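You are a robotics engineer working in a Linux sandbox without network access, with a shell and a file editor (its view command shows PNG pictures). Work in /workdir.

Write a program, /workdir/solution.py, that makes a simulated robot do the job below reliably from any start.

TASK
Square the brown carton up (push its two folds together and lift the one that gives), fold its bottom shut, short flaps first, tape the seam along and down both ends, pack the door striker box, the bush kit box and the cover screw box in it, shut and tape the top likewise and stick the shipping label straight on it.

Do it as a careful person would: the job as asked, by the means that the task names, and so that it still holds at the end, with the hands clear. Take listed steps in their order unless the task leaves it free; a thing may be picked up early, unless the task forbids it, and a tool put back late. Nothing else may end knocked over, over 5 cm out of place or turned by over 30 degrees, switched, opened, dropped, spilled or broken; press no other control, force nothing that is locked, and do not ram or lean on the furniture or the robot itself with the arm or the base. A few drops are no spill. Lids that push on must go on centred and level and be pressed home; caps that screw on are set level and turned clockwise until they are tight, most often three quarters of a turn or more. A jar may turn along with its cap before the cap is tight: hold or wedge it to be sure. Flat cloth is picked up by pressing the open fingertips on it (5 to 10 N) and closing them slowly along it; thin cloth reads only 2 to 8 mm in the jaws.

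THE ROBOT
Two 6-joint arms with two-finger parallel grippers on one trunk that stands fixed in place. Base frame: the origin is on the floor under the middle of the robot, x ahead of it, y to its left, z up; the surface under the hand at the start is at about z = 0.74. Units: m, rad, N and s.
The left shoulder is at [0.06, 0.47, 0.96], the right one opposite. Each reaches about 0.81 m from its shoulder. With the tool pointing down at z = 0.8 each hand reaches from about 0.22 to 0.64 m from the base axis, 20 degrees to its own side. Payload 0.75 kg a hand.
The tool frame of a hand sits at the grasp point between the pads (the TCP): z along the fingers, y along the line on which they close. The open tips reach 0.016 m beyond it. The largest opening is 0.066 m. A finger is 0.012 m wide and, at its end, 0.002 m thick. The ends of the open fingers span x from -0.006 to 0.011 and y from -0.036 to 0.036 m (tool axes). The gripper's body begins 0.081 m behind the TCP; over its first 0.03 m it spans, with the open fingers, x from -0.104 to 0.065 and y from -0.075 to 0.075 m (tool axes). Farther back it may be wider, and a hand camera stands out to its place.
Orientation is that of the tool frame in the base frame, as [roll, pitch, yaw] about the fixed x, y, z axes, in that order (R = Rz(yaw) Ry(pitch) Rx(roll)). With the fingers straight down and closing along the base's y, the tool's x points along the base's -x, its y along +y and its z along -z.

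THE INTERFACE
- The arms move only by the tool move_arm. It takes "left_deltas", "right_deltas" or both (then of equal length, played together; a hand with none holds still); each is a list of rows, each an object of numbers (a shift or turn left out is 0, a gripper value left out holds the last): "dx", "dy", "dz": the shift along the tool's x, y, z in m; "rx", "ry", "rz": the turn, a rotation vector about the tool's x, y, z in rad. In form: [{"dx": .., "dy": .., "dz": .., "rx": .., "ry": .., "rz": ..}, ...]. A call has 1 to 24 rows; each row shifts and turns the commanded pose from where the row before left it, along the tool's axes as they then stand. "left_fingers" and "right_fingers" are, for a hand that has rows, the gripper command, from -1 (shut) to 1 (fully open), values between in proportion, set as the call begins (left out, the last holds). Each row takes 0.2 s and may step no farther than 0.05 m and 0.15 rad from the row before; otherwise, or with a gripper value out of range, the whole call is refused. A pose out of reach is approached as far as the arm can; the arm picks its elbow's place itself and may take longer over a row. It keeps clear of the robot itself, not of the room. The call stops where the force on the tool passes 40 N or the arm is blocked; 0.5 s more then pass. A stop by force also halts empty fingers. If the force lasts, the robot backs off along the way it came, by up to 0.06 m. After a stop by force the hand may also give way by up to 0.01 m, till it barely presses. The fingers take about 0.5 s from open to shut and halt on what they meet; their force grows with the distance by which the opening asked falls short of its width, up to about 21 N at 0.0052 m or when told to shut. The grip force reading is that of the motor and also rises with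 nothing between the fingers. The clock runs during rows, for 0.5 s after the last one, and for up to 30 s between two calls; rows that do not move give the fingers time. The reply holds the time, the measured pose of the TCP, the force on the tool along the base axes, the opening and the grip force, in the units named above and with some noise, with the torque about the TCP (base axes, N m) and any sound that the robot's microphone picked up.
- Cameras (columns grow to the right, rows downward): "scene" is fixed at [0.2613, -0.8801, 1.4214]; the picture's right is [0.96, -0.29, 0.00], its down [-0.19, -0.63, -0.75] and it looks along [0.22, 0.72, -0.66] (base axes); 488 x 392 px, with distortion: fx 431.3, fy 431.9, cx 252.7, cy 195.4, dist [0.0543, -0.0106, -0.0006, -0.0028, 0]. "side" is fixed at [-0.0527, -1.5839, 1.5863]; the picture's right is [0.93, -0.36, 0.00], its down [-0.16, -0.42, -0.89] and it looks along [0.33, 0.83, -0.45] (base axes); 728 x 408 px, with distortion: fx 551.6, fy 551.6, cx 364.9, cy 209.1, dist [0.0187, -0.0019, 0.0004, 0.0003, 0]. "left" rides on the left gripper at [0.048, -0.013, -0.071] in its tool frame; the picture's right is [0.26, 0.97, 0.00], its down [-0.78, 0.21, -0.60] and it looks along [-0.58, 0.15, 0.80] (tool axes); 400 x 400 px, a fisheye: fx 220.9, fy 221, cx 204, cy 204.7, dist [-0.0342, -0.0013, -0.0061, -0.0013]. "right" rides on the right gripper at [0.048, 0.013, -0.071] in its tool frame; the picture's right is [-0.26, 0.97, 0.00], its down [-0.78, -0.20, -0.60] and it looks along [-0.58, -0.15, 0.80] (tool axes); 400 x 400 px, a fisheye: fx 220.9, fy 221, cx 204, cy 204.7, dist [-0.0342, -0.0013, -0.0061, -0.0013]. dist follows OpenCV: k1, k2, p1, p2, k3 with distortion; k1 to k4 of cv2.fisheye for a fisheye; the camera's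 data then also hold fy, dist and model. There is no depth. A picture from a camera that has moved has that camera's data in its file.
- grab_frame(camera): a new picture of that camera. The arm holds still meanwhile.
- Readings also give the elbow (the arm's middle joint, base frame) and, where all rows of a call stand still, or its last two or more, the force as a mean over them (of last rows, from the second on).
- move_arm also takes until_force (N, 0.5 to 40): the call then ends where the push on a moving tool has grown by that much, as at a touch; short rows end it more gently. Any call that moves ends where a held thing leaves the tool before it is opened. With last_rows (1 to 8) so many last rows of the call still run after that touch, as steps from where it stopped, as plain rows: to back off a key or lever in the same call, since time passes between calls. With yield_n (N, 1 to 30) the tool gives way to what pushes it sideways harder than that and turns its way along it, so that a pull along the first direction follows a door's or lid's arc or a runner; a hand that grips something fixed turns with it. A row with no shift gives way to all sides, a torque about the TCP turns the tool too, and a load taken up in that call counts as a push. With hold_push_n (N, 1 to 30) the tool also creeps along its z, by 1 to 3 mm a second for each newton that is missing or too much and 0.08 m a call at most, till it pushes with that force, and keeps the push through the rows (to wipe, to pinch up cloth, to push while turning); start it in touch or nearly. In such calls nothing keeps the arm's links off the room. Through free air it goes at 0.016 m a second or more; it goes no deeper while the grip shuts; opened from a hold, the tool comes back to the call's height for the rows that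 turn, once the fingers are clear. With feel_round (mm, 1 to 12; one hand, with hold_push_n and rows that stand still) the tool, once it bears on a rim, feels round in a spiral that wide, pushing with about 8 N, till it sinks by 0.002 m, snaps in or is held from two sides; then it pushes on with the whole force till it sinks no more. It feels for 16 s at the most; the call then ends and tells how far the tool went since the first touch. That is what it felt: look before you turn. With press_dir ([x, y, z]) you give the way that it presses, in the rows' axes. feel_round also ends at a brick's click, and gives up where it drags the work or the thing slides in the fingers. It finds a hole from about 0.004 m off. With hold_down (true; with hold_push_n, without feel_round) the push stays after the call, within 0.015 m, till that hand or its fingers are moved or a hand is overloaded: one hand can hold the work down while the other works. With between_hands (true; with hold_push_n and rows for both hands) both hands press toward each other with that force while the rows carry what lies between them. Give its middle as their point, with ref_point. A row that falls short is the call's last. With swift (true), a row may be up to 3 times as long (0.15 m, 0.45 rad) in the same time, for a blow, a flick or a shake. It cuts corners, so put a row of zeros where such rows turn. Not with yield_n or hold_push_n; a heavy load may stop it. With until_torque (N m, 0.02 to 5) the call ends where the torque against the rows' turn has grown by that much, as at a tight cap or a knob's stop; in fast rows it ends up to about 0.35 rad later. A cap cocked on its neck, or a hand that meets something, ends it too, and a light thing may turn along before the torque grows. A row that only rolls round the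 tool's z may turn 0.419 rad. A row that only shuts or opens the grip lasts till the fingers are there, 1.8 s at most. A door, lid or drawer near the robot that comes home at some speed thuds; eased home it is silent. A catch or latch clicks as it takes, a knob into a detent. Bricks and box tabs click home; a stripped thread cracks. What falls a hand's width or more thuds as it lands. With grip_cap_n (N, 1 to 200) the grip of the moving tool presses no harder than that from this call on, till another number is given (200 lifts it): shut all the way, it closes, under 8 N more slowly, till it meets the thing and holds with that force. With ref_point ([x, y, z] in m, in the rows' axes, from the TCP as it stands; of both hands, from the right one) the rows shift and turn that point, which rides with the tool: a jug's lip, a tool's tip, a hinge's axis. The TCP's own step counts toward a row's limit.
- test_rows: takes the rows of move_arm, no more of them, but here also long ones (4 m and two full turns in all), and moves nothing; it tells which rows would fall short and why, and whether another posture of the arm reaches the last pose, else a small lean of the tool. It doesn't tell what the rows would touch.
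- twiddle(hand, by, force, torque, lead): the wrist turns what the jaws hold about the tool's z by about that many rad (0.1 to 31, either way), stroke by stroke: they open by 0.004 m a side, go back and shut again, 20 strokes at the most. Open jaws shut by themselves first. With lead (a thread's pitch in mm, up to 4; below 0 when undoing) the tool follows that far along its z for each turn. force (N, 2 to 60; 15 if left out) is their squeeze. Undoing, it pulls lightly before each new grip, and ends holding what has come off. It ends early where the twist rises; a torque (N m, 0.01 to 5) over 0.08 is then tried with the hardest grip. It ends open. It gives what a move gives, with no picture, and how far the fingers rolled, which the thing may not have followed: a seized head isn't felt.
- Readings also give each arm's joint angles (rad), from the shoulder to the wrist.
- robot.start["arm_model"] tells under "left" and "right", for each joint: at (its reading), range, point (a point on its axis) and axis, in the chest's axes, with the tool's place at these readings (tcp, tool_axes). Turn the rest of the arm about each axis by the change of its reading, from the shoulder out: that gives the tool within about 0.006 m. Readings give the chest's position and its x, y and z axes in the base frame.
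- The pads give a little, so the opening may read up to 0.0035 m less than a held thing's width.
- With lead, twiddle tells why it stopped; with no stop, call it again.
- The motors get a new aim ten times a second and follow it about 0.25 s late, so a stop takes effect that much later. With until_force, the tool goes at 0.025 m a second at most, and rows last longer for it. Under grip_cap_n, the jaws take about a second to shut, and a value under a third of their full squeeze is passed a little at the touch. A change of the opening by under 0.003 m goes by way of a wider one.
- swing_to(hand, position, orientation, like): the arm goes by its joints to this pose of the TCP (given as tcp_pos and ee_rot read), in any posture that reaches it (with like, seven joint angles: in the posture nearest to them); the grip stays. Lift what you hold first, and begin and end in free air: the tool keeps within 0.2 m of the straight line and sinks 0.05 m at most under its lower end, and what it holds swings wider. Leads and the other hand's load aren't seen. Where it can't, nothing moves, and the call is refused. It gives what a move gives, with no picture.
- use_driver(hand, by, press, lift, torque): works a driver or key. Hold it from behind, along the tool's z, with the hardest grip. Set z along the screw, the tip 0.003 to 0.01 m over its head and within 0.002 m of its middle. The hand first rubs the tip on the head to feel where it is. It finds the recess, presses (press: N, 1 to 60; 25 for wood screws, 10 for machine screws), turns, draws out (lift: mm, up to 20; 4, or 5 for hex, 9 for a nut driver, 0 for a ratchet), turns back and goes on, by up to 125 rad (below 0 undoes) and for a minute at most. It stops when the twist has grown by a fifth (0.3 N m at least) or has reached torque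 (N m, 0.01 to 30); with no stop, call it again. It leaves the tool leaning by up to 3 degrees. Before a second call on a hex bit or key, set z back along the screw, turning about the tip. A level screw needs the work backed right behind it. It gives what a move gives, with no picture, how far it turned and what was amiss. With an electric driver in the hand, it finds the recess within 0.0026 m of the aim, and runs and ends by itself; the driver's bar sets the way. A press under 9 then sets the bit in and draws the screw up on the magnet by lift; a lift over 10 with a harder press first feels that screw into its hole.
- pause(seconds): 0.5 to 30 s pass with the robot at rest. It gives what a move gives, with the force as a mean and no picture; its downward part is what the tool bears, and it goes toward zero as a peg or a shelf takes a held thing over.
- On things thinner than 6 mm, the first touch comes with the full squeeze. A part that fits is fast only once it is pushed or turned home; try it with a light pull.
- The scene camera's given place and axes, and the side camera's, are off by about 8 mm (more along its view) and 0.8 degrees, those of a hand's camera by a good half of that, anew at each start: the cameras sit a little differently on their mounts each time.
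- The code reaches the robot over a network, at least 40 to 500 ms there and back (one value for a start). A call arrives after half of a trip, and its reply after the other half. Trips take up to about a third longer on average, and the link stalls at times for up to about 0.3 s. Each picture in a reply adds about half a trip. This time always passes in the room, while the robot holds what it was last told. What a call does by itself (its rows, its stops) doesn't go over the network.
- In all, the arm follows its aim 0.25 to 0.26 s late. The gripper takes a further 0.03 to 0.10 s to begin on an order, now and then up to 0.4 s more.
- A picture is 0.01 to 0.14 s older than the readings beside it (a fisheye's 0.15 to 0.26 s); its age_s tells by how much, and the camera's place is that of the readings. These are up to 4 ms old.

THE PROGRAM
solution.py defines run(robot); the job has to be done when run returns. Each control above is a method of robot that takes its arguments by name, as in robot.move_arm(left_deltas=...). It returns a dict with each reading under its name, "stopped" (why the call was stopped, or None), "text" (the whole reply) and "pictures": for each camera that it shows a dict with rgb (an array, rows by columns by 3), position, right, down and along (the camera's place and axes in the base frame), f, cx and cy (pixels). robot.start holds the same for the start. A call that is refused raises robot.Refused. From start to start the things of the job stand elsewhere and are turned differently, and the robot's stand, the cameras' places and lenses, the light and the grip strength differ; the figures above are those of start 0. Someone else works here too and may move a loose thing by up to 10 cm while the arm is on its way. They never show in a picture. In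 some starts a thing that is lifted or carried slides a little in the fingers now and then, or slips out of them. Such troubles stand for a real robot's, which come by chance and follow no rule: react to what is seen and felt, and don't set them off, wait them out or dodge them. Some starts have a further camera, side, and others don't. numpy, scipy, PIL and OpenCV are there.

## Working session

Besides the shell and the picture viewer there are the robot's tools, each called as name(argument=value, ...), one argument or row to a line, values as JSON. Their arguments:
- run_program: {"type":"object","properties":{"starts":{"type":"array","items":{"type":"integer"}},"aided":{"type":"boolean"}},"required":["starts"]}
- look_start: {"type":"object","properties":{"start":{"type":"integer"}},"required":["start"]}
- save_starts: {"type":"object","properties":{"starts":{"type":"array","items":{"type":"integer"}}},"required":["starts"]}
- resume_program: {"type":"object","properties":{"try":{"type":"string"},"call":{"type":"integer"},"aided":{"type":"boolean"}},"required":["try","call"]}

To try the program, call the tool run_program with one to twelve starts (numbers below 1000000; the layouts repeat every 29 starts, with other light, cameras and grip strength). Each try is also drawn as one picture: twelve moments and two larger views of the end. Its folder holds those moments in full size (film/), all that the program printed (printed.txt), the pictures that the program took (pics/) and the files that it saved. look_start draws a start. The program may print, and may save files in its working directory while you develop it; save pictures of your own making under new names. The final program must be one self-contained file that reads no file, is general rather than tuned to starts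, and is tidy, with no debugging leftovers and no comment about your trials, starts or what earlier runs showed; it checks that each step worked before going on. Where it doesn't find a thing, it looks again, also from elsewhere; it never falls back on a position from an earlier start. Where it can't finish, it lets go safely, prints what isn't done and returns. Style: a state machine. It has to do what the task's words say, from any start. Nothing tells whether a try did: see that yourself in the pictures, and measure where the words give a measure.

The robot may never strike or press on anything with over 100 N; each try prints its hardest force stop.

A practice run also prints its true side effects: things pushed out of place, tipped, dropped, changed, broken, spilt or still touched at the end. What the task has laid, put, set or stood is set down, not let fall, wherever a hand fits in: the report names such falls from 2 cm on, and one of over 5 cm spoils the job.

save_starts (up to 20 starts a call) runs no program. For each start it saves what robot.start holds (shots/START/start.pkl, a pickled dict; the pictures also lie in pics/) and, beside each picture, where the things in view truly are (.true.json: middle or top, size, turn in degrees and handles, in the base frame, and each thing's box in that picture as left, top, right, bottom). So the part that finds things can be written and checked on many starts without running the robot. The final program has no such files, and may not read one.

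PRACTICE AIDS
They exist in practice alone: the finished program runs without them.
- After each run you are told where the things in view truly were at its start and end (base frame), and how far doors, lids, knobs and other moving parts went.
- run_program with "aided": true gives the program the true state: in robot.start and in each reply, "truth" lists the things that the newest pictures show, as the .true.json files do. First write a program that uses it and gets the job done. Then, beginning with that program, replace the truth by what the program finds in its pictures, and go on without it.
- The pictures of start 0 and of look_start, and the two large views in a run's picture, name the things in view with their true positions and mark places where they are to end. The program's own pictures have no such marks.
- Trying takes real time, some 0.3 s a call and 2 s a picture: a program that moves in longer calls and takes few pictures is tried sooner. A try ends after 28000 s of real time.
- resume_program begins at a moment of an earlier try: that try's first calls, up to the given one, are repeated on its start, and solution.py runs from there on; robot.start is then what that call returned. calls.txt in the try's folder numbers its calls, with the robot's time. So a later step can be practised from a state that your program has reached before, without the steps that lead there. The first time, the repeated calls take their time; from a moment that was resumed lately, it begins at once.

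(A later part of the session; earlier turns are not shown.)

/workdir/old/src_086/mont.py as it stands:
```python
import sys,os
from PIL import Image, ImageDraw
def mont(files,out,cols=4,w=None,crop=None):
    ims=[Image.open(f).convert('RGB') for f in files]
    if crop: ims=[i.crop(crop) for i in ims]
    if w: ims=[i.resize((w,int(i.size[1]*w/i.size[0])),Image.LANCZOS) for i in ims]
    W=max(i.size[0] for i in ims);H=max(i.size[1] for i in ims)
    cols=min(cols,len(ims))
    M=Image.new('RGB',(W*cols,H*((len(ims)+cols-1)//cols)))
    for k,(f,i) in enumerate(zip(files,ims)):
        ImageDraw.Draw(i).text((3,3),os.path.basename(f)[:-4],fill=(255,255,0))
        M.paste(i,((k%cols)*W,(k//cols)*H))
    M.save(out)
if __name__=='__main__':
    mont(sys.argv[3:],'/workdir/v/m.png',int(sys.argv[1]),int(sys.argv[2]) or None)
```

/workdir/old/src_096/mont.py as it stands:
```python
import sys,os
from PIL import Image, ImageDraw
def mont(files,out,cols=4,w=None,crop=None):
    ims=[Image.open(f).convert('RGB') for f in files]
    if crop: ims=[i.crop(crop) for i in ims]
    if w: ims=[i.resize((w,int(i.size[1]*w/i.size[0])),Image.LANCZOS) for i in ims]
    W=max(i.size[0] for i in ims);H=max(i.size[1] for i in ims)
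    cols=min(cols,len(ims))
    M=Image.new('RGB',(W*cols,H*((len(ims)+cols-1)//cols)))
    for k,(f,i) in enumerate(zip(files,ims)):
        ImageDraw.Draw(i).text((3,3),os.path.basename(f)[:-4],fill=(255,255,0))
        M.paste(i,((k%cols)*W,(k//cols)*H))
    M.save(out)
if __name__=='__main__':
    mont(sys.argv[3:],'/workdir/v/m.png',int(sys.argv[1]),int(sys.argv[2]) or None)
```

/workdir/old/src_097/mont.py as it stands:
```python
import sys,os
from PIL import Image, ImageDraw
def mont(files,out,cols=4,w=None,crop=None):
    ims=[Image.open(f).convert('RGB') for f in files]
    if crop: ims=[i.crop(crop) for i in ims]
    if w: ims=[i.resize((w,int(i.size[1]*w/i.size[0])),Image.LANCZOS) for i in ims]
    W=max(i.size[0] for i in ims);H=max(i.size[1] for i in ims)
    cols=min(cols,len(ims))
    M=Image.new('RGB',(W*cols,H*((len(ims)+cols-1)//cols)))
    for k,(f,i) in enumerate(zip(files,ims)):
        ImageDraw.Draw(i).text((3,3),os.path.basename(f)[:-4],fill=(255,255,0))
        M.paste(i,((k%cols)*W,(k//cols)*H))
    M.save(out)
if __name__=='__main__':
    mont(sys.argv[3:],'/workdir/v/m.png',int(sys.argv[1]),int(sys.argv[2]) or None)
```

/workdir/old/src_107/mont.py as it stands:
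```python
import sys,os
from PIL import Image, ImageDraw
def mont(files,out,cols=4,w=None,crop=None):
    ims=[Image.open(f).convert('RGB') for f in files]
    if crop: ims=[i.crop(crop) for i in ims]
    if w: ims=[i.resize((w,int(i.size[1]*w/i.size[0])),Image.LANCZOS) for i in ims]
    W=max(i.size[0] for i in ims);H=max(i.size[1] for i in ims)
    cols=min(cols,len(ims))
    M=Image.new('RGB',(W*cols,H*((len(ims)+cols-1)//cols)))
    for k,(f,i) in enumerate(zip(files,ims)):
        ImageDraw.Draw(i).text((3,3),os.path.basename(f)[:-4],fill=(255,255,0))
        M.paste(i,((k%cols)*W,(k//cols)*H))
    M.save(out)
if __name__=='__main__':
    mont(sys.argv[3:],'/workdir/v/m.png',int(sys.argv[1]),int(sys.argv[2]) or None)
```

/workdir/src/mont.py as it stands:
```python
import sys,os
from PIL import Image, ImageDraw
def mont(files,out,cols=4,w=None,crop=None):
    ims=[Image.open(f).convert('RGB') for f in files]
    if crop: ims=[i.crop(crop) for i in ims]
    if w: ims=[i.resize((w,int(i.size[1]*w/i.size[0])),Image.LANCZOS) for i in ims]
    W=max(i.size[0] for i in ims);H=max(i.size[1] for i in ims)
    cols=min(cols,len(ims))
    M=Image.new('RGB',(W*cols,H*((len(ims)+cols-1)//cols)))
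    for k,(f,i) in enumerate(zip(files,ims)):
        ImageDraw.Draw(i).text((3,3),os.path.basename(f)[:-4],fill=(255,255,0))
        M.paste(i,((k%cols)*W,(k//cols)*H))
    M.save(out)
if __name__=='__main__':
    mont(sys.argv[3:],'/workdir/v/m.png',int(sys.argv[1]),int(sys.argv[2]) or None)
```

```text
truly, at the start (base frame, m): brown carton middle [0.393, -0.068, 0.742], turned -86.0 degrees; door striker box middle [0.352, 0.178, 0.761], turned -72.0 degrees; brown carton inside top [0.348, -0.072, 0.818], turned -86.0 degrees; bush kit box middle [0.536, 0.183, 0.758], turned 117.0 degrees; cover screw box middle [0.32, 0.33, 0.755], turned -131.0 degrees; shipping label middle [0.656, 0.194, 0.815], turned -73.0 degrees; brown carton left bottom flap middle [0.305, -0.04, 0.748], turned to 0.0 degrees (shut 90.0, open 0.0); brown carton front bottom flap middle [0.304, -0.075, 0.742], turned to 0.0 degrees (shut 90.0, open 0.0); brown carton left wall middle [0.39, -0.033, 0.748], turned to 2.0 degrees (shut 90.0, open 0.0); brown carton back bottom flap middle [0.315, -0.224, 0.751], turned to 0.0 degrees (shut 90.0, open 0.0); brown carton back wall middle [0.404, -0.218, 0.751], turned to 178.0 degrees (shut 90.0, open 0.0); brown carton left top flap middle [0.475, -0.027, 0.748], turned to 0.0 degrees (shut 90.0, open 0.0); brown carton front top flap middle [0.481, -0.062, 0.742], turned to 0.0 degrees (shut 90.0, open 0.0); brown carton back top flap middle [0.492, -0.211, 0.751], turned to 0.0 degrees (shut 90.0, open 0.0); label feeder middle [0.687, 0.203, 0.777], turned -73.0 degrees; red tape gun middle [0.484, -0.416, 0.769], turned 10.0 degrees
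truly, at the end (base frame, m): brown carton middle [0.441, -0.044, 0.792], turned -59.0 degrees; door striker box middle [0.423, -0.136, 0.768], turned -150.0 degrees; bush kit box middle [0.37, -0.019, 0.765], turned -146.0 degrees; cover screw box middle [0.406, -0.073, 0.758], turned -148.0 degrees; shipping label middle [0.41, -0.063, 0.845], turned -149.0 degrees; brown carton back top flap middle [0.344, -0.108, 0.843], turned to 89.7 degrees (shut 90.0, open 0.0); brown carton back wall middle [0.312, -0.128, 0.792], turned to 91.5 degrees (shut 90.0, open 0.0); brown carton right wall middle [0.435, -0.182, 0.792], turned to 88.5 degrees (shut 90.0, open 0.0); red tape gun middle [0.492, -0.419, 0.769], turned 11.0 degrees; brown carton front top flap middle [0.408, -0.064, 0.843], turned to 90.3 degrees (shut 90.0, open 0.0)
truly, parts that move: brown carton left bottom flap turns from 90 (shut) to 0 (open) degrees: 0 at the start, 0 to 127.1 on the way, 89.7 at the end; brown carton front bottom flap turns from 90 (shut) to 0 (open) degrees: 0 at the start, 0 to 90.3 on the way, 90 at the end; brown carton left wall turns from 90 (shut) to 0 (open) degrees: 2 at the start, 2 to 129.6 on the way, 88.5 at the end; brown carton back bottom flap turns from 90 (shut) to 0 (open) degrees: 0 at the start, -0.2 to 90.3 on the way, 90 at the end; brown carton back wall turns from 90 (shut) to 0 (open) degrees: 178 at the start, 50.4 to 178 on the way, 91.5 at the end; brown carton left top flap turns from 90 (shut) to 0 (open) degrees: 0 at the start, 0 to 124.9 on the way, 90 at the end; brown carton front top flap turns from 90 (shut) to 0 (open) degrees: 0 at the start, -0.1 to 90.3 on the way, 90.3 at the end; brown carton back top flap turns from 90 (shut) to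 0 (open) degrees: 0 at the start, -1.1 to 90.2 on the way, 89.7 at the end
The job is done.

start 193: the program ran to its end; ended at 1036 s after 628 calls; force stops 0; side effects: none; picture: runs/114_start193/film.png
truly, at the start (base frame, m): brown carton middle [0.429, -0.118, 0.742], turned -88.0 degrees; door striker box middle [0.332, 0.176, 0.761], turned 156.0 degrees; brown carton inside top [0.385, -0.119, 0.818], turned -88.0 degrees; bush kit box middle [0.423, 0.07, 0.758], turned -123.0 degrees; cover screw box middle [0.444, 0.168, 0.755], turned -129.0 degrees; shipping label middle [0.575, 0.259, 0.815], turned -96.0 degrees; brown carton left bottom flap middle [0.343, -0.086, 0.748], turned to 0.0 degrees (shut 90.0, open 0.0); brown carton front bottom flap middle [0.34, -0.121, 0.742], turned to 0.0 degrees (shut 90.0, open 0.0); brown carton back bottom flap middle [0.346, -0.271, 0.751], turned to 0.0 degrees (shut 90.0, open 0.0); brown carton left wall middle [0.428, -0.082, 0.748], turned to 2.0 degrees (shut 90.0, open 0.0); brown carton right bottom flap middle [0.351, -0.306, 0.744], turned to -0.0 degrees (shut 90.0, open 0.0); brown carton back wall middle [0.435, -0.267, 0.751], turned to 178.0 degrees (shut 90.0, open 0.0); brown carton left top flap middle [0.513, -0.079, 0.748], turned to 0.0 degrees (shut 90.0, open 0.0); label feeder middle [0.608, 0.255, 0.777], turned -96.0 degrees; brown carton front top flap middle [0.518, -0.114, 0.742], turned to 0.0 degrees (shut 90.0, open 0.0); brown carton back top flap middle [0.523, -0.264, 0.751], turned to 0.0 degrees (shut 90.0, open 0.0)
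truly, at the end (base frame, m): brown carton middle [0.436, -0.042, 0.792], turned -58.0 degrees; door striker box middle [0.416, -0.132, 0.768], turned 31.0 degrees; brown carton inside top [0.371, -0.082, 0.748], turned -58.0 degrees; bush kit box middle [0.363, -0.018, 0.765], turned 33.0 degrees; cover screw box middle [0.4, -0.067, 0.758], turned 32.0 degrees; shipping label middle [0.403, -0.062, 0.845], turned -150.0 degrees; brown carton right top flap middle [0.41, -0.148, 0.839], turned to 90.0 degrees (shut 90.0, open 0.0); brown carton back top flap middle [0.341, -0.108, 0.843], turned to 89.8 degrees (shut 90.0, open 0.0); brown carton back wall middle [0.309, -0.128, 0.792], turned to 92.3 degrees (shut 90.0, open 0.0); brown carton right wall middle [0.431, -0.18, 0.792], turned to 87.7 degrees (shut 90.0, open 0.0); red tape gun middle [0.482, -0.466, 0.769], turned 10.0 degrees; brown carton front top flap middle [0.404, -0.062, 0.843], turned to 90.3 degrees (shut 90.0, open 0.0)
truly, parts that move: brown carton left bottom flap turns from 90 (shut) to 0 (open) degrees: 0 at the start, 0 to 127.1 on the way, 89.7 at the end; brown carton front bottom flap turns from 90 (shut) to 0 (open) degrees: 0 at the start, 0 to 90.3 on the way, 90 at the end; brown carton back bottom flap turns from 90 (shut) to 0 (open) degrees: 0 at the start, -0.4 to 90.3 on the way, 90 at the end; brown carton left wall turns from 90 (shut) to 0 (open) degrees: 2 at the start, 2 to 131 on the way, 87.7 at the end; brown carton right bottom flap turns from 90 (shut) to 0 (open) degrees: -0 at the start, -0 to 125.1 on the way, 89.7 at the end; brown carton back wall turns from 90 (shut) to 0 (open) degrees: 178 at the start, 49 to 178 on the way, 92.3 at the end; brown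 carton left top flap turns from 90 (shut) to 0 (open) degrees: 0 at the start, 0 to 123.6 on the way, 90 at the end; brown carton front top flap turns from 90 (shut) to 0 (open) degrees: 0 at the start, -0.6 to 90.3 on the way, 90.3 at the end
The job is done.

start 194: the program ran to its end; ended at 1032 s after 613 calls; force stops 0; side effects: bush kit box was let fall 2 cm into its place; picture: runs/114_start194/film.png
truly, at the start (base frame, m): brown carton middle [0.51, -0.093, 0.742], turned -132.0 degrees; door striker box middle [0.347, 0.185, 0.761], turned 32.0 degrees; brown carton inside top [0.477, -0.063, 0.818], turned -132.0 degrees; bush kit box middle [0.477, 0.166, 0.758], turned -9.0 degrees; cover screw box middle [0.484, 0.303, 0.755], turned 127.0 degrees; shipping label middle [0.587, 0.221, 0.815], turned -112.0 degrees; brown carton back bottom flap middle [0.343, -0.144, 0.751], turned to 0.0 degrees (shut 90.0, open 0.0); brown carton right bottom flap middle [0.323, -0.173, 0.744], turned to -0.0 degrees (shut 90.0, open 0.0); brown carton front bottom flap middle [0.444, -0.033, 0.742], turned to 0.0 degrees (shut 90.0, open 0.0); brown carton back wall middle [0.409, -0.204, 0.751], turned to 178.0 degrees (shut 90.0, open 0.0); brown carton left bottom flap middle [0.471, -0.01, 0.748], turned to 0.0 degrees (shut 90.0, open 0.0); brown carton left wall middle [0.534, -0.067, 0.748], turned to 2.0 degrees (shut 90.0, open 0.0); brown carton back top flap middle [0.475, -0.263, 0.751], turned to 0.0 degrees (shut 90.0, open 0.0); label feeder middle [0.618, 0.209, 0.777], turned -112.0 degrees; brown carton front top flap middle [0.576, -0.152, 0.742], turned to 0.0 degrees (shut 90.0, open 0.0); brown carton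 left top flap middle [0.596, -0.124, 0.748], turned to 0.0 degrees (shut 90.0, open 0.0)
truly, at the end (base frame, m): brown carton middle [0.429, -0.046, 0.792], turned -56.0 degrees; door striker box middle [0.41, -0.143, 0.768], turned 34.0 degrees; brown carton inside top [0.365, -0.089, 0.748], turned -56.0 degrees; bush kit box middle [0.352, -0.024, 0.765], turned 35.0 degrees; cover screw box middle [0.393, -0.074, 0.758], turned -146.0 degrees; shipping label middle [0.397, -0.068, 0.845], turned -148.0 degrees; brown carton right top flap middle [0.407, -0.153, 0.839], turned to 90.0 degrees (shut 90.0, open 0.0); brown carton back top flap middle [0.337, -0.116, 0.843], turned to 89.8 degrees (shut 90.0, open 0.0); brown carton back wall middle [0.305, -0.137, 0.792], turned to 92.3 degrees (shut 90.0, open 0.0); brown carton right wall middle [0.43, -0.184, 0.792], turned to 87.7 degrees (shut 90.0, open 0.0); red tape gun middle [0.485, -0.418, 0.769], turned 11.0 degrees; brown carton front top flap middle [0.397, -0.067, 0.843], turned to 90.3 degrees (shut 90.0, open 0.0)
truly, parts that move: brown carton back bottom flap turns from 90 (shut) to 0 (open) degrees: 0 at the start, 0 to 90.3 on the way, 90 at the end; brown carton right bottom flap turns from 90 (shut) to 0 (open) degrees: -0 at the start, -0.1 to 127.4 on the way, 89.7 at the end; brown carton front bottom flap turns from 90 (shut) to 0 (open) degrees: 0 at the start, 0 to 90.3 on the way, 90 at the end; brown carton back wall turns from 90 (shut) to 0 (open) degrees: 178 at the start, 50.6 to 178 on the way, 92.3 at the end; brown carton left bottom flap turns from 90 (shut) to 0 (open) degrees: 0 at the start, 0 to 126.6 on the way, 89.7 at the end; brown carton left wall turns from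 90 (shut) to 0 (open) degrees: 2 at the start, 2 to 129.4 on the way, 87.7 at the end; brown carton back top flap turns from 90 (shut) to 0 (open) degrees: 0 at the start, -0.9 to 90.3 on the way, 89.8 at the end; brown carton front top flap turns from 90 (shut) to 0 (open) degrees: 0 at the start, -1.2 to 90.3 on the way, 90.3 at the end
The job is done.

start 195: the program ran to its end; ended at 1210 s after 617 calls; force stops 0; side effects: none; picture: runs/114_start195/film.png
truly, at the start (base frame, m): door striker box middle [0.399, 0.237, 0.761], turned -180.0 degrees; brown carton inside top [0.5, -0.124, 0.818], turned 162.0 degrees; bush kit box middle [0.317, 0.129, 0.758], turned -53.0 degrees; cover screw box middle [0.415, 0.065, 0.755], turned 98.0 degrees; shipping label middle [0.615, 0.149, 0.815], turned -118.0 degrees; brown carton back wall middle [0.344, -0.12, 0.751], turned to 178.0 degrees (shut 90.0, open 0.0); brown carton back top flap middle [0.316, -0.204, 0.751], turned to 0.0 degrees (shut 90.0, open 0.0); brown carton right wall middle [0.31, -0.109, 0.744], turned to 2.0 degrees (shut 90.0, open 0.0); brown carton right top flap middle [0.284, -0.19, 0.744], turned to -0.0 degrees (shut 90.0, open 0.0); brown carton right bottom flap middle [0.337, -0.028, 0.744], turned to -0.0 degrees (shut 90.0, open 0.0); brown carton back bottom flap middle [0.371, -0.035, 0.751], turned to 0.0 degrees (shut 90.0, open 0.0); brown carton front top flap middle [0.459, -0.251, 0.742], turned to 0.0 degrees (shut 90.0, open 0.0); brown carton left wall middle [0.52, -0.177, 0.748], turned to 2.0 degrees (shut 90.0, open 0.0); brown carton left top flap middle [0.493, -0.258, 0.748], turned to 0.0 degrees (shut 90.0, open 0.0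); brown carton front bottom flap middle [0.514, -0.082, 0.742], turned to 0.0 degrees (shut 90.0, open 0.0); brown carton left bottom flap middle [0.546, -0.096, 0.748], turned to 0.0 degrees (shut 90.0, open 0.0)
truly, at the end (base frame, m): brown carton middle [0.447, -0.037, 0.792], turned -62.0 degrees; door striker box middle [0.421, -0.126, 0.768], turned 28.0 degrees; brown carton inside top [0.38, -0.074, 0.748], turned -62.0 degrees; bush kit box middle [0.374, -0.006, 0.765], turned 28.0 degrees; cover screw box middle [0.407, -0.062, 0.758], turned 28.0 degrees; shipping label middle [0.41, -0.053, 0.845], turned -153.0 degrees; brown carton right top flap middle [0.415, -0.14, 0.839], turned to 90.0 degrees (shut 90.0, open 0.0); brown carton back top flap middle [0.347, -0.095, 0.843], turned to 89.7 degrees (shut 90.0, open 0.0); brown carton right wall middle [0.433, -0.174, 0.792], turned to 88.7 degrees (shut 90.0, open 0.0); brown carton back wall middle [0.314, -0.113, 0.792], turned to 91.3 degrees (shut 90.0, open 0.0); red tape gun middle [0.486, -0.516, 0.769], turned 10.0 degrees
truly, parts that move: brown carton back wall turns from 90 (shut) to 0 (open) degrees: 178 at the start, 51.2 to 178 on the way, 91.3 at the end; brown carton back top flap turns from 90 (shut) to 0 (open) degrees: 0 at the start, -0.5 to 90.3 on the way, 89.7 at the end; brown carton right wall turns from 90 (shut) to 0 (open) degrees: 2 at the start, 2 to 128.8 on the way, 88.7 at the end; brown carton right top flap turns from 90 (shut) to 0 (open) degrees: -0 at the start, -0.1 to 127.6 on the way, 90 at the end; brown carton right bottom flap turns from 90 (shut) to 0 (open) degrees: -0 at the start, -0.1 to 126.8 on the way, 89.7 at the end; brown carton back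 bottom flap turns from 90 (shut) to 0 (open) degrees: 0 at the start, -0.3 to 90.3 on the way, 90 at the end; brown carton front top flap turns from 90 (shut) to 0 (open) degrees: 0 at the start, 0 to 90.3 on the way, 90.3 at the end; brown carton left wall turns from 90 (shut) to 0 (open) degrees: 2 at the start, 2 to 128.8 on the way, 88.7 at the end
The job is done.

start 196: the program ran to its end; ended at 1021 s after 593 calls; force stops 0; side effects: none; picture: runs/114_start196/film.png
truly, at the start (base frame, m): brown carton middle [0.401, -0.192, 0.742], turned -104.0 degrees; door striker box middle [0.293, 0.035, 0.761], turned 87.0 degrees; brown carton inside top [0.357, -0.182, 0.818], turned -104.0 degrees; bush kit box middle [0.474, 0.089, 0.758], turned -78.0 degrees; cover screw box middle [0.378, 0.067, 0.755], turned -62.0 degrees; shipping label middle [0.552, 0.124, 0.815], turned -97.0 degrees; brown carton left bottom flap middle [0.327, -0.138, 0.748], turned to 0.0 degrees (shut 90.0, open 0.0); brown carton front bottom flap middle [0.314, -0.171, 0.742], turned to 0.0 degrees (shut 90.0, open 0.0); brown carton left wall middle [0.409, -0.158, 0.748], turned to 2.0 degrees (shut 90.0, open 0.0); brown carton back bottom flap middle [0.279, -0.317, 0.751], turned to 0.0 degrees (shut 90.0, open 0.0); label feeder middle [0.585, 0.12, 0.777], turned -97.0 degrees; brown carton back wall middle [0.365, -0.338, 0.751], turned to 178.0 degrees (shut 90.0, open 0.0); brown carton left top flap middle [0.492, -0.178, 0.748], turned to 0.0 degrees (shut 90.0, open 0.0); brown carton front top flap middle [0.487, -0.213, 0.742], turned to 0.0 degrees (shut 90.0, open 0.0); brown carton right bottom flap middle [0.275, -0.352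, 0.744], turned to -0.0 degrees (shut 90.0, open 0.0); brown carton right wall middle [0.357, -0.372, 0.744], turned to 2.0 degrees (shut 90.0, open 0.0)
truly, at the end (base frame, m): brown carton middle [0.438, -0.056, 0.792], turned -61.0 degrees; door striker box middle [0.411, -0.145, 0.768], turned -151.0 degrees; brown carton inside top [0.371, -0.093, 0.748], turned -61.0 degrees; bush kit box middle [0.361, -0.02, 0.765], turned 29.0 degrees; cover screw box middle [0.396, -0.077, 0.758], turned -151.0 degrees; shipping label middle [0.552, 0.124, 0.815], turned -97.0 degrees
truly, parts that move: brown carton left bottom flap turns from 90 (shut) to 0 (open) degrees: 0 at the start, 0 to 126.2 on the way, 89.7 at the end; brown carton front bottom flap turns from 90 (shut) to 0 (open) degrees: 0 at the start, 0 to 90.3 on the way, 90 at the end; brown carton left wall turns from 90 (shut) to 0 (open) degrees: 2 at the start, 2 to 128.8 on the way, 88.4 at the end; brown carton back bottom flap turns from 90 (shut) to 0 (open) degrees: 0 at the start, -0.1 to 90.3 on the way, 90 at the end; brown carton back wall turns from 90 (shut) to 0 (open) degrees: 178 at the start, 51.2 to 178 on the way, 91.6 at the end; brown carton left top flap turns from 90 (shut) to 0 (open) degrees: 0 at the start, 0 to 123.9 on the way, 88.3 at the end; brown carton front top flap turns from 90 (shut) to 0 (open) degrees: 0 at the start, 0 to 90 on the way, 52.8 at the end; brown carton right bottom flap turns from 90 (shut) to 0 (open) degrees: -0 at the start, -0 to 127.4 on the way, 89.7 at the end
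take_gun: the carton does not stand as it should
take_gun: the carton does not stand as it should
take_gun: the carton does not stand as it should
take_gun: the carton does not stand as it should
take_gun: the carton does not stand as it should
Not done: tape the top, put the tape gun back, stick the label on.

start 197: the program ran to its end; ended at 1093 s after 636 calls; force stops 0; side effects: none; picture: runs/114_start197/film.png
truly, at the start (base frame, m): door striker box middle [0.303, 0.235, 0.761], turned 82.0 degrees; brown carton inside top [0.488, -0.071, 0.818], turned 179.0 degrees; bush kit box middle [0.441, 0.064, 0.758], turned -81.0 degrees; cover screw box middle [0.456, 0.191, 0.755], turned -172.0 degrees; shipping label middle [0.538, 0.13, 0.815], turned -90.0 degrees; brown carton back top flap middle [0.336, -0.202, 0.751], turned to 0.0 degrees (shut 90.0, open 0.0); brown carton back wall middle [0.337, -0.114, 0.751], turned to 178.0 degrees (shut 90.0, open 0.0); brown carton right top flap middle [0.301, -0.198, 0.744], turned to -0.0 degrees (shut 90.0, open 0.0); brown carton right wall middle [0.302, -0.113, 0.744], turned to 2.0 degrees (shut 90.0, open 0.0); brown carton front top flap middle [0.486, -0.204, 0.742], turned to 0.0 degrees (shut 90.0, open 0.0); brown carton left top flap middle [0.521, -0.201, 0.748], turned to 0.0 degrees (shut 90.0, open 0.0); brown carton back bottom flap middle [0.339, -0.025, 0.751], turned to 0.0 degrees (shut 90.0, open 0.0); brown carton left wall middle [0.522, -0.116, 0.748], turned to 2.0 degrees (shut 90.0, open 0.0); brown carton right bottom flap middle [0.304, -0.028, 0.744], turned to -0.0 degrees (shut 90.0, open 0.0); brown carton front bottom flap middle [0.489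, -0.027, 0.742], turned to 0.0 degrees (shut 90.0, open 0.0); brown carton left bottom flap middle [0.524, -0.031, 0.748], turned to 0.0 degrees (shut 90.0, open 0.0)
truly, at the end (base frame, m): brown carton middle [0.424, -0.045, 0.792], turned -57.0 degrees; door striker box middle [0.404, -0.138, 0.768], turned -146.0 degrees; brown carton inside top [0.359, -0.086, 0.748], turned -57.0 degrees; bush kit box middle [0.353, -0.02, 0.765], turned -146.0 degrees; cover screw box middle [0.389, -0.072, 0.758], turned -147.0 degrees; shipping label middle [0.391, -0.066, 0.845], turned -149.0 degrees; brown carton right top flap middle [0.399, -0.151, 0.839], turned to 90.0 degrees (shut 90.0, open 0.0); brown carton back top flap middle [0.329, -0.112, 0.843], turned to 89.8 degrees (shut 90.0, open 0.0); brown carton back wall middle [0.297, -0.132, 0.792], turned to 92.1 degrees (shut 90.0, open 0.0); brown carton right wall middle [0.421, -0.183, 0.792], turned to 87.9 degrees (shut 90.0, open 0.0); red tape gun middle [0.434, -0.517, 0.769], turned 10.0 degrees; brown carton front top flap middle [0.391, -0.066, 0.843], turned to 90.3 degrees (shut 90.0, open 0.0)
truly, parts that move: brown carton back top flap turns from 90 (shut) to 0 (open) degrees: 0 at the start, -0.8 to 90.3 on the way, 89.8 at the end; brown carton back wall turns from 90 (shut) to 0 (open) degrees: 178 at the start, 49.4 to 178 on the way, 92.1 at the end; brown carton right top flap turns from 90 (shut) to 0 (open) degrees: -0 at the start, -0.1 to 127.4 on the way, 90 at the end; brown carton right wall turns from 90 (shut) to 0 (open) degrees: 2 at the start, 2 to 130.6 on the way, 87.9 at the end; brown carton front top flap turns from 90 (shut) to 0 (open) degrees: 0 at the start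, -0.9 to 90.3 on the way, 90.3 at the end; brown carton left top flap turns from 90 (shut) to 0 (open) degrees: 0 at the start, 0 to 126.4 on the way, 90 at the end; brown carton back bottom flap turns from 90 (shut) to 0 (open) degrees: 0 at the start, -1.5 to 90.3 on the way, 90 at the end; brown carton left wall turns from 90 (shut) to 0 (open) degrees: 2 at the start, 2 to 130.6 on the way, 87.9 at the end
The job is done.
```

View /workdir/runs/114_start190/film.png

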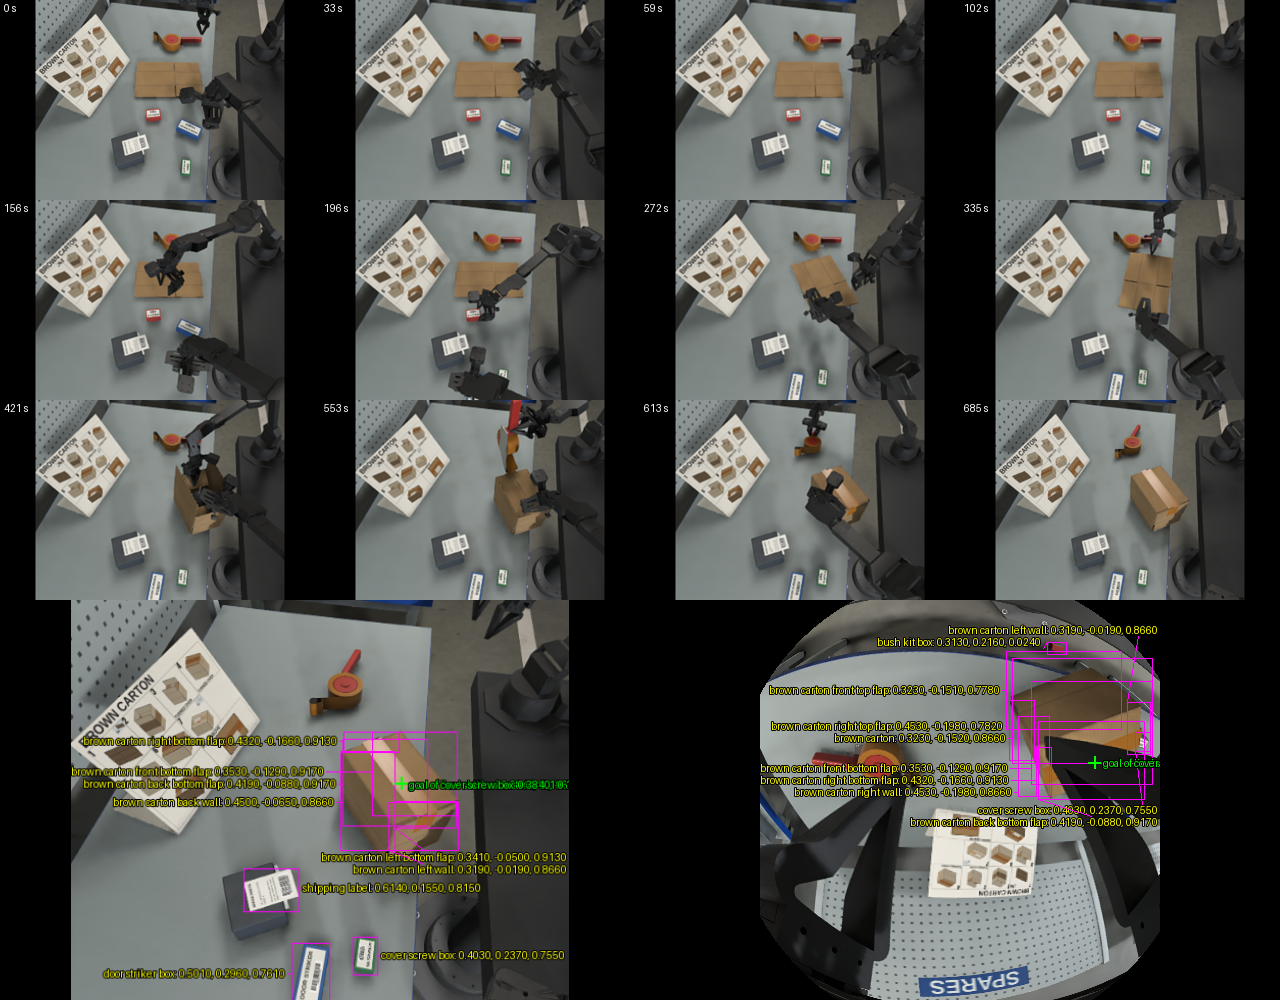

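```bash
cd /workdir; ls runs/114_start190 runs/114_start190/film; ls runs/114_start190/pics | grep png | tr '\n' ' '; sed -n 60,340p src/i_job.py
```

```text
runs/114_start190:
calls.txt
film
film.png
pics
printed.txt
solution.py

runs/114_start190/film:
00_0s.png
01_33s.png
02_59s.png
03_102s.png
04_156s.png
05_196s.png
06_272s.png
07_335s.png
08_421s.png
09_553s.png
10_613s.png
11_685s.png
000_left.png 000_right.png 000_scene.png 000_side.png 005_scene.png 008_left.png 012_left.png 016_left.png 019_left.png 025_left.png 029_left.png 034_left.png 042_right.png 046_right.png 051_right.png 055_right.png 061_right.png 066_right.png 070_right.png 075_scene.png 076_side.png 079_right.png 083_left.png 086_left.png 090_right.png 093_left.png 098_left.png 117_left.png 132_right.png 149_left.png 178_left.png 181_right.png 194_left.png 198_right.png 207_left.png 209_right.png 210_scene.png 244_left.png 248_right.png 249_scene.png 264_left.png 267_right.png 268_scene.png 280_left.png 283_right.png 284_scene.png 322_right.png 323_scene.png 328_right.png 335_right.png 339_right.png 348_right.png 358_right.png 367_right.png 386_right.png 393_right.png 398_left.png 401_right.png 402_scene.png 406_left.png 408_right.png         return self.make_room

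    def choose_standing_place(self):
        def cost(place):
            holds = {hand: [standing_hold(hand, place, 135), standing_hold(hand, place, 90, out=0.035)] for hand in self.both}
            return self.cost(holds, gap=0) + 500 * max(0, 0.025 - self.room.space(Block(place, OVERBENT))) + 50 * norm(place.p - STATION.p)

        return min((Pose(STATION.p - vec(x, y, 0)) for x in (0, 0.015, 0.03) for y in (0, 0.03, 0.06, 0.09)), key=cost)

    def choose_packing_place(self):
        def cost(place):
            if self.room.space(bulk(CARTON, place)[0]) < 0.02:
                return np.inf
            total = self.cost(self.each(turning_over, STATION, place, self.turning_height(place))) \
                + self.cost(self.each(shifting, place, STATION, UPRIGHT, 0))
            for name, y in SLOTS.items():
                down = slot(place, self.sizes[name], packing_grips(self.sizes[name])[0], y)
                total += self.cost({self.left: [down + Z * 0.2, down]}) + 100 * max(0, self.left.stretch(down + Z * 0.2) - 0.95)
            return total + 30 * place.apart(STATION)[0] + 3 * place.apart(STATION)[1]

        return min((on_bench(x, y, h) for x in (0.31, 0.34) for y in (-0.05, -0.03, 0) for h in turns(-16, 9, 8)), key=cost)

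    def turning_height(self, place):
        swept = Block(place @ Pose(X * 0.03), (0.24, 0.26, 0.1))
        return 0.165 if self.room.space(swept, but=[CARTON, FLAT_CARTON]) > 0 else 0.23

    def squaring(self, hand, place):
        ready = lying_hold(hand, place, 2, out=0.012)
        return [ready + Z * 0.06, ready, *(lying_hold(hand, place, a) for a in (2, 30, 72)),
                *standing_up(hand, place, self.standing_place)]

    def can_square(self, place, space):
        with self.supposing({name: [] for name in (FLAT_CARTON, *BOXES)}):
            return abs(place.yaw + np.pi / 2) < 16 * DEG and 0.345 < place.p[0] < 0.47 \
                and self.room.space(bulk(FLAT_CARTON, place)[0]) > space and self.cost(self.each(self.squaring, place), ['bench'], 0) < 16

    def choose_squaring_place(self):
        """The place nearest to the flat carton's own where it can be squared up."""
        now = self.places[FLAT_CARTON]
        if self.can_square(now, 0.008) and self.can_square(now - Y * 0.005, 0):
            return now
        options = [on_bench(x, y, yaw) for x in (0.38, 0.41, 0.44) for y in np.arange(-0.22, -0.02, 0.015) for yaw in turns(-100, -79, 10)]
        options.sort(key=lambda place: place.apart(now)[0] + 0.1 * place.apart(now)[1] + 0.25 * abs(place.yaw + np.pi / 2))
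        for slack, place in product((0.015, 0.005), options):
            if all(self.can_square(place + d * slack, 0.015) for d in (-Y, X, Y * 0.5)):
                return place
        raise Trouble('there is no room to square the carton up')

    def sliding_way(self, start, goal):
        """Places by which the flat carton slides to a goal past the things that stay."""
        centre = Pose(X * HALF_WIDE)
        far, turn = (start @ centre).apart(goal @ centre)
        way, count = [start], int(max(far / 0.02, turn / (8 * DEG))) + 1
        for left in range(count, 1, -1):
            wish = (way[-1] @ centre).toward(goal @ centre, 1 / left) @ centre.inv
            way.append(max((wish + vec(x, y, 0) for x, y in product((-0.02, -0.01, 0, 0.01, 0.02), repeat=2)),
                           key=lambda place: 5 * min(self.room.space(bulk(FLAT_CARTON, place)[0], [FLAT_CARTON, *BOXES]), 0.015)
                           + 5 * min((place @ centre).p[0], 0.36) - place.apart(wish)[0]))
        return way + [goal]

    def make_room(self):
        """Takes the boxes out of the way of the carton and the hands, then slides the flat carton into place."""
        start, goal = self.places[FLAT_CARTON], self.choose_squaring_place()
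        way = self.sliding_way(start, goal)
        blocks = [bulk(FLAT_CARTON, place)[0] for place in way] + [Block(self.standing_place, OVERBENT), Block(STATION, (0.2, 0.33, 0.1))]
        blocks += [Block(STATION.toward(self.packing_place, s), (0.2, 0.29, 0.1)) for s in (0.5, 1)]
        arms = [self.shape(hand, hand.solve(lying_hold(hand, goal, a, out=0.012)), 0) for hand in self.both for a in (2, 72)]
        zone = np.vstack([*map(Block.footprint, blocks), *arms])
        in_the_way = [name for name in BOXES if self.room[name][0].distance(zone) < 0.008]
        if self.park(in_the_way + [name for name in self.awkward_boxes() if name not in in_the_way], zone):
            return self.make_room
        if in_the_way:
            raise Trouble(f'the {in_the_way[0]} cannot be put aside')
        if goal is start:
            return self.square_up
        self.slide(way)
        return self.make_room

    def best_grip(self, hand, name, place, grips):
        """The grip that suits a box at a place best: (cost, grip)."""
        def cost(grip):
            path = [place @ grip + Z * 0.06, place @ grip]
            return self.cost({hand: path}, ['bench', name], self.jaws(name)) + 60 * max(0, hand.stretch(path[0]) - 0.95) \
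                + 10 * abs(grip.R[0, 1]) + 40 * abs(grip(TIP)[0]) + 2 * grip.R[2, 2]

        return min(((cost(grip), grip) for grip in grips(self.sizes[name])), key=first)

    def jaws(self, name):
        return min(OPEN, self.sizes[name][1] + 0.022)

    def packable(self, name, place, gone=()):
        with self.supposing({**{n: [] for n in (FLAT_CARTON, name, *gone)}, CARTON: [Block(self.packing_place, (0.18, 0.25, 0.18))]}):
            return self.best_grip(self.left, name, place, packing_grips)[0] < 2.5

    def awkward_boxes(self):
        """The boxes that the left hand could not pack from where they stand, in whatever order."""
        gone = list(self.packed)
        for name in (*BOXES, *BOXES):
            if name not in gone and self.packable(name, self.places[name], gone):
                gone.append(name)
        return [name for name in BOXES if name not in gone]

    def parking_places(self, name, zone):
        def space(place):
            block = Block(place, self.sizes[name] + (0, 0.02, 0))
            ground = block.footprint()
            return min(block.distance(zone), self.room.space(block, [name]), ground[:, 0].min() - 0.235, 0.42 - ground[:, 1].max())

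        options = [on_bench(x, y, yaw) for x in np.arange(0.3, 0.59, 0.02) for y in np.arange(0.1, 0.37, 0.02) for yaw in turns(-90, 1, 45)]
        spaces = [(space(place), place) for place in options]
        spaces.sort(key=lambda s: s[1].apart(self.places[name])[0] - 10 * min(s[0], 0.04))
        free = [place for room, place in spaces if room > 0.01]
        yield from (place for place in free if self.packable(name, place, BOXES))
        if self.room[name][0].distance(zone) < 0.008:
            yield from free

    def passing_places(self, name, _zone):
        """Free places, on the bench or on the flat carton, from which the left hand can take a box over."""
        flat = self.places[FLAT_CARTON]
        for yaw, y, x in product((-20, 20, 55, 90), np.arange(0.06, -0.21, -0.03), (0.36, 0.32, 0.4, 0.44, 0.52)):
            place = on_bench(x, y, yaw * DEG)
            if flat and (np.abs(flat.inv(place.p) - X * HALF_WIDE) < (0.155, 0.095, 1)).all():
                place += Z * 0.011
            elif self.room.space(Block(place, self.sizes[name]), [name]) < 0.02:
                continue
            if max(norm(place.p - hand.shoulder) for hand in self.both) < 0.72 \
                    and self.best_grip(self.left, name, place, fetching_grips)[0] < 6:
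                yield place

    def park(self, names, zone):
        """Moves one of some boxes to a better place; False if none can be moved.
        One that only the right hand reaches is passed over first, one that is hemmed in is shoved free."""
        hemmed_in = list(names)
        for hand, places in ((self.left, self.parking_places), (self.right, self.passing_places)):
            plans = [(*self.best_grip(hand, name, self.places[name], fetching_grips), name) for name in hemmed_in]
            for _, grip, name in sorted((plan for plan in plans if plan[0] < np.inf), key=first):
                if hand is self.left:
                    hemmed_in.remove(name)
                held = aligned(grip)
                for goal in (place @ Pose(R=rz(turn)) for place in places(name, zone) for turn in (0, np.pi)):
                    if self.cost({hand: [goal @ held + Z * 0.07, goal @ held]}, ['bench', FLAT_CARTON, name], self.jaws(name)) < 3:
                        self.pick(hand, name, lambda size: [grip])
                        self.set_down(hand, name, goal, held)
                        return True
        return any(self.shove_free(name) for name in hemmed_in)

    def set_down(self, hand, name, goal, grip):
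        self.enter({hand: [goal @ grip + Z * 0.07, goal @ grip]}, ['bench', FLAT_CARTON])
        self.go({hand: [goal @ grip + Z * 0.015, (goal @ grip).pushing(-2 * Z)]}, 0.08)
        self.release(hand, self.jaws(name))
        self.note(name, goal)
        self.go({hand: goal @ grip + Z * 0.06})

    def shove_free(self, name):
        """Shoves or drags a box to where there is more room; False if it cannot be done."""
        def space(place):
            block = Block(place, self.sizes[name])
            return min(self.room.space(block, [name]), 0.025) + min(self.room['label'][0].distance(block.footprint()), 0.08) \
                - 0.2 * norm(place.p - STATION.p - Y * 0.2)

        def gain(end):
            return space(end) - now

        now = space(self.sight(name))
        return self.push(name, chain(self.shoving_plans(name, np.zeros(3), self.sizes[name] / 2, gain), self.dragging_plans(name, gain)))

    def pick(self, hand, name, grips):
        """Takes a box after a last look from close by, and returns the hand's pose in the box's frame."""
        for place in self.approaches(hand, name):
            cost, grip = self.best_grip(hand, name, place, grips)
            if cost == np.inf:
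                raise Trouble(f'the {name} cannot be gripped where it is')
            self.enter({hand: [place @ grip + Z * 0.06, place @ grip]}, ['bench', name], {hand: OPEN})
        place, size = self.places[name], self.sizes[name]
        self.go({hand: place @ grip + Z * 0.03}, grips={hand: self.jaws(name)})
        self.settle(hand)
        self.go({hand: place @ grip}, 0.06)
        self.grip({hand: 0})
        if abs(hand.gap - size[1] + 0.001) > 0.005:
            raise Trouble(f'the fingers missed the {name}')
        grip = aligned(grip)
        ends = [vec(s * (size[0] - size[1]) / 2, 0, size[2] / 2) for s in (-1, 1)]
        hand.carry(balls(grip.inv, rod(*ends, size[1] * 0.55, 3)), (0.15, grip.inv(0, 0, 0)))
        self.room[name], self.box_in_hand = [], (hand, name, place, grip)
        overhang = 0.006 - self.room['label'][1].distance(Block(place, size).footprint())
        clear = hand.aim + Z * 0.004 - self.places['label'].R @ X * 1.5 * max(overhang, 0)
        self.go({hand: [clear, clear + Z * 0.056]})
        return grip

    def release(self, hand, gap):
        hand.push, self.box_in_hand = np.zeros(3), None
        hand.carry()
        self.grip({hand: gap})

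    def push_plan(self, hand, name, places, spot, inward, force):
        """The best way for a hand to go along with a spot on a thing's edge: (cost, path)."""
        if max(norm(place(spot) - hand.shoulder) for place in places) < 0.79:
            for dip, roll in LOW_AIMS:
                path = edge_push(hand, places, spot, inward, dip, roll, force)
                if path and max(map(hand.stretch, path)) < 0.985:
                    cost = self.cost({hand: path}, ['bench', name], 0)
                    if cost < 4:
                        return cost, path
        return np.inf, None

    def clamping_plans(self, way, force):
        """Ways to take the flat carton along between two hands on opposite edges, as far as they reach."""
        grips = [(axis, a, b) for axis, span in ((0, 0.09), (1, 0.15)) for a in np.arange(-span, span + 0.01, 0.03)
                 for b in (a, a - 0.06, a + 0.06) if abs(b) < span + 0.01]
        for count in range(len(way), 1, -2):
            places, options = way[:count], []
            for (axis, a, b), sign in product(grips, (1, -1)):
                out, along = np.eye(3)[axis] * sign, np.eye(3)[1 - axis]
                edge = out * (FLAT_HALF - 0.003)
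                spots = X * HALF_WIDE + edge + along * a, X * HALF_WIDE - edge + along * b
                in_slot = axis and min(abs(abs(a) - 0.035), abs(abs(b) - 0.035)) < 0.015
                if not in_slot and all(place(spots[0])[1] > place(spots[1])[1] - 0.03 for place in places):
                    far = max(norm(place(spot) - hand.shoulder) for place in places for hand, spot in zip(self.both, spots))
                    options.append((max(far, 0.7) + 0.2 * abs(a - b) + 0.1 * abs(a + b) + 0.02 * axis, spots, out))
            for _, spots, out in sorted(options, key=first)[:12]:
                paths = {hand: self.push_plan(hand, FLAT_CARTON, places, spot, out * hand.sign, force)[1]
                         for hand, spot in zip(self.both, spots)}
                if all(paths.values()):
                    yield paths, places[-1]

    def shoving_plans(self, name, middle, half, gain):
        """Ways to shove a thing straight ahead with one hand, those that gain most first."""
        place, options = self.places[name], []
        room = min(self.room.space(Block(place @ Pose(middle), half * 2), [name]), 0.008)
        for quarter, slant, far in product(turns(0, 360, 90), turns(-24, 25, 12), (0.06, 0.04, 0.02)):
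            inward, ahead = rz(quarter) @ X, rz(quarter + slant) @ X
            end = place @ Pose(ahead * far)
            if gain(end) > 0.005 and self.room.space(Block(end @ Pose(middle), half * 2), [name]) >= room - 0.001:
                spot = middle - ahead * abs(half @ inward) / np.cos(slant)
                options.append((0.02 * abs(slant) - gain(end), end, spot, inward))
        for (_, end, spot, inward), hand in product(sorted(options, key=first), self.both):
            path = self.push_plan(hand, name, [place, end], spot, inward, 0.5)[1]
            if path:
                yield {hand: path}, end

    def dragging_plans(self, name, gain):
        """Ways to drag a box by its top, those that gain most first."""
        place, size = self.places[name], self.sizes[name]
        ends = (place + rz(turn) @ X * far for turn in turns(0, 360, 45) for far in (0.04, 0.02))
        ends = [end for end in ends if gain(end) > 0.005 and self.room.space(Block(end, size), [name]) > 0.003]
        for end, hand, (dip, roll) in product(sorted(ends, key=gain)[:-5:-1], self.both, LOW_AIMS):
            path = top_drag(hand, place(Z * size), end(Z * size), dip, roll)
            if max(map(hand.stretch, path)) < 0.985 and self.cost({hand: path}, ['bench', name], 0) < 4:
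                yield {hand: path}, end

    def push(self, name, plans):
        """Carries out the first of some plans to push a thing; False if there is none."""
        paths, end = next(plans, (None, None))
        if paths is None:
            return False
        self.enter(paths, ['bench', name], {hand: 0 for hand in paths})
        self.go({hand: path[1] + Z * 0.006 for hand, path in paths.items()}, 0.08)
        self.settle(*paths)
        self.go({hand: path[1:] for hand, path in paths.items()}, 0.05)
        self.note(name, end)
        self.grip({hand: OPEN for hand in paths})
        self.sight(name)
        return True

    def slide(self, way):
        """Slides the flat carton along a way; where two hands cannot take it, one shoves it toward them.
        Each time that it has to be done again, the hands squeeze a little harder."""
        middle = X * HALF_WIDE
        handy = STATION.p + vec(0.04, -0.04, 0)

        def gain(end):
            return norm(way[0](middle) - handy) - norm(end(middle) - handy)

        self.slides += 1
        clamping = self.clamping_plans(way, min(3 + 1.5 * self.slides, 9))
        if not self.push(FLAT_CARTON, chain(clamping, self.shoving_plans(FLAT_CARTON, middle, FLAT_HALF, gain))):
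            raise Trouble('the flat carton is out of reach')

    # ------------------------------------------------------------ squaring up

    def held_opening(self):
```

```bash
cd /workdir && export OMP_NUM_THREADS=1 OPENBLAS_NUM_THREADS=1 && cd runs/114_start190/pics && ../../../mont.py 4 330 132_right.png 149_left.png 178_left.png 181_right.png 194_left.png 207_left.png 210_scene.png 075_scene.png; cd ..; sed -n 125,185p calls.txt | cut -c1-170; ls /workdir/v/m.png; cat /workdir/mont.py
```

```text
125 219.8 s move_arm
126 220.6 s move_arm
127 221.8 s move_arm
128 223.3 s move_arm
129 224.7 s move_arm
130 230.2 s move_arm
131 235.8 s move_arm
132 239.2 s move_arm
133 240.8 s move_arm
134 241.8 s move_arm
135 243.1 s move_arm
136 245.8 s move_arm
137 251.3 s move_arm
138 253.3 s move_arm
139 256.7 s move_arm
140 258.0 s move_arm
141 258.8 s move_arm
142 259.6 s move_arm
143 265.1 s move_arm
144 269.9 s move_arm
145 271.6 s move_arm
146 273.2 s move_arm
147 274.3 s pause
148 274.4 s grab_frame
149 277.3 s move_arm
150 278.4 s pause
151 278.5 s grab_frame
152 280.8 s move_arm
153 282.6 s move_arm
154 284.8 s move_arm
155 286.0 s move_arm
156 286.8 s move_arm
157 287.8 s move_arm
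158 293.4 s move_arm
159 294.8 s move_arm
160 296.0 s move_arm
161 297.4 s move_arm
162 298.6 s pause
163 298.7 s grab_frame
164 300.6 s move_arm
165 301.7 s pause
166 301.8 s grab_frame
167 303.6 s move_arm
168 305.0 s move_arm
169 306.7 s swing_to
170 308.5 s move_arm
171 310.9 s move_arm
172 312.9 s swing_to
173 314.9 s move_arm
174 316.0 s pause
175 316.1 s grab_frame
176 317.2 s pause
177 317.4 s grab_frame
178 317.5 s grab_frame
179 320.0 s move_arm
180 320.8 s move_arm
181 321.8 s move_arm
182 322.7 s move_arm
183 323.7 s move_arm
184 324.5 s move_arm
185 325.6 s move_arm
/workdir/v/m.png
#!/usr/bin/env python3
# mont.py COLS HEIGHT files... -> v/m.png
import sys; from PIL import Image, ImageDraw
c,h=int(sys.argv[1]),int(sys.argv[2]); I=[]
for f in sys.argv[3:]:
    i=Image.open(f).convert('RGB'); i=i.resize((i.width*h//i.height,h),Image.LANCZOS); ImageDraw.Draw(i).text((3,3),f.split('/')[-1][:-4],fill=(255,255,0)); I.append(i)
R=[I[k:k+c] for k in range(0,len(I),c)]; M=Image.new('RGB',(max(sum(i.width for i in r) for r in R),h*len(R)))
for y,r in enumerate(R):
    x=0
    for i in r: M.paste(i,(x,y*h)); x+=i.width
M.save('/workdir/v/m.png')
```

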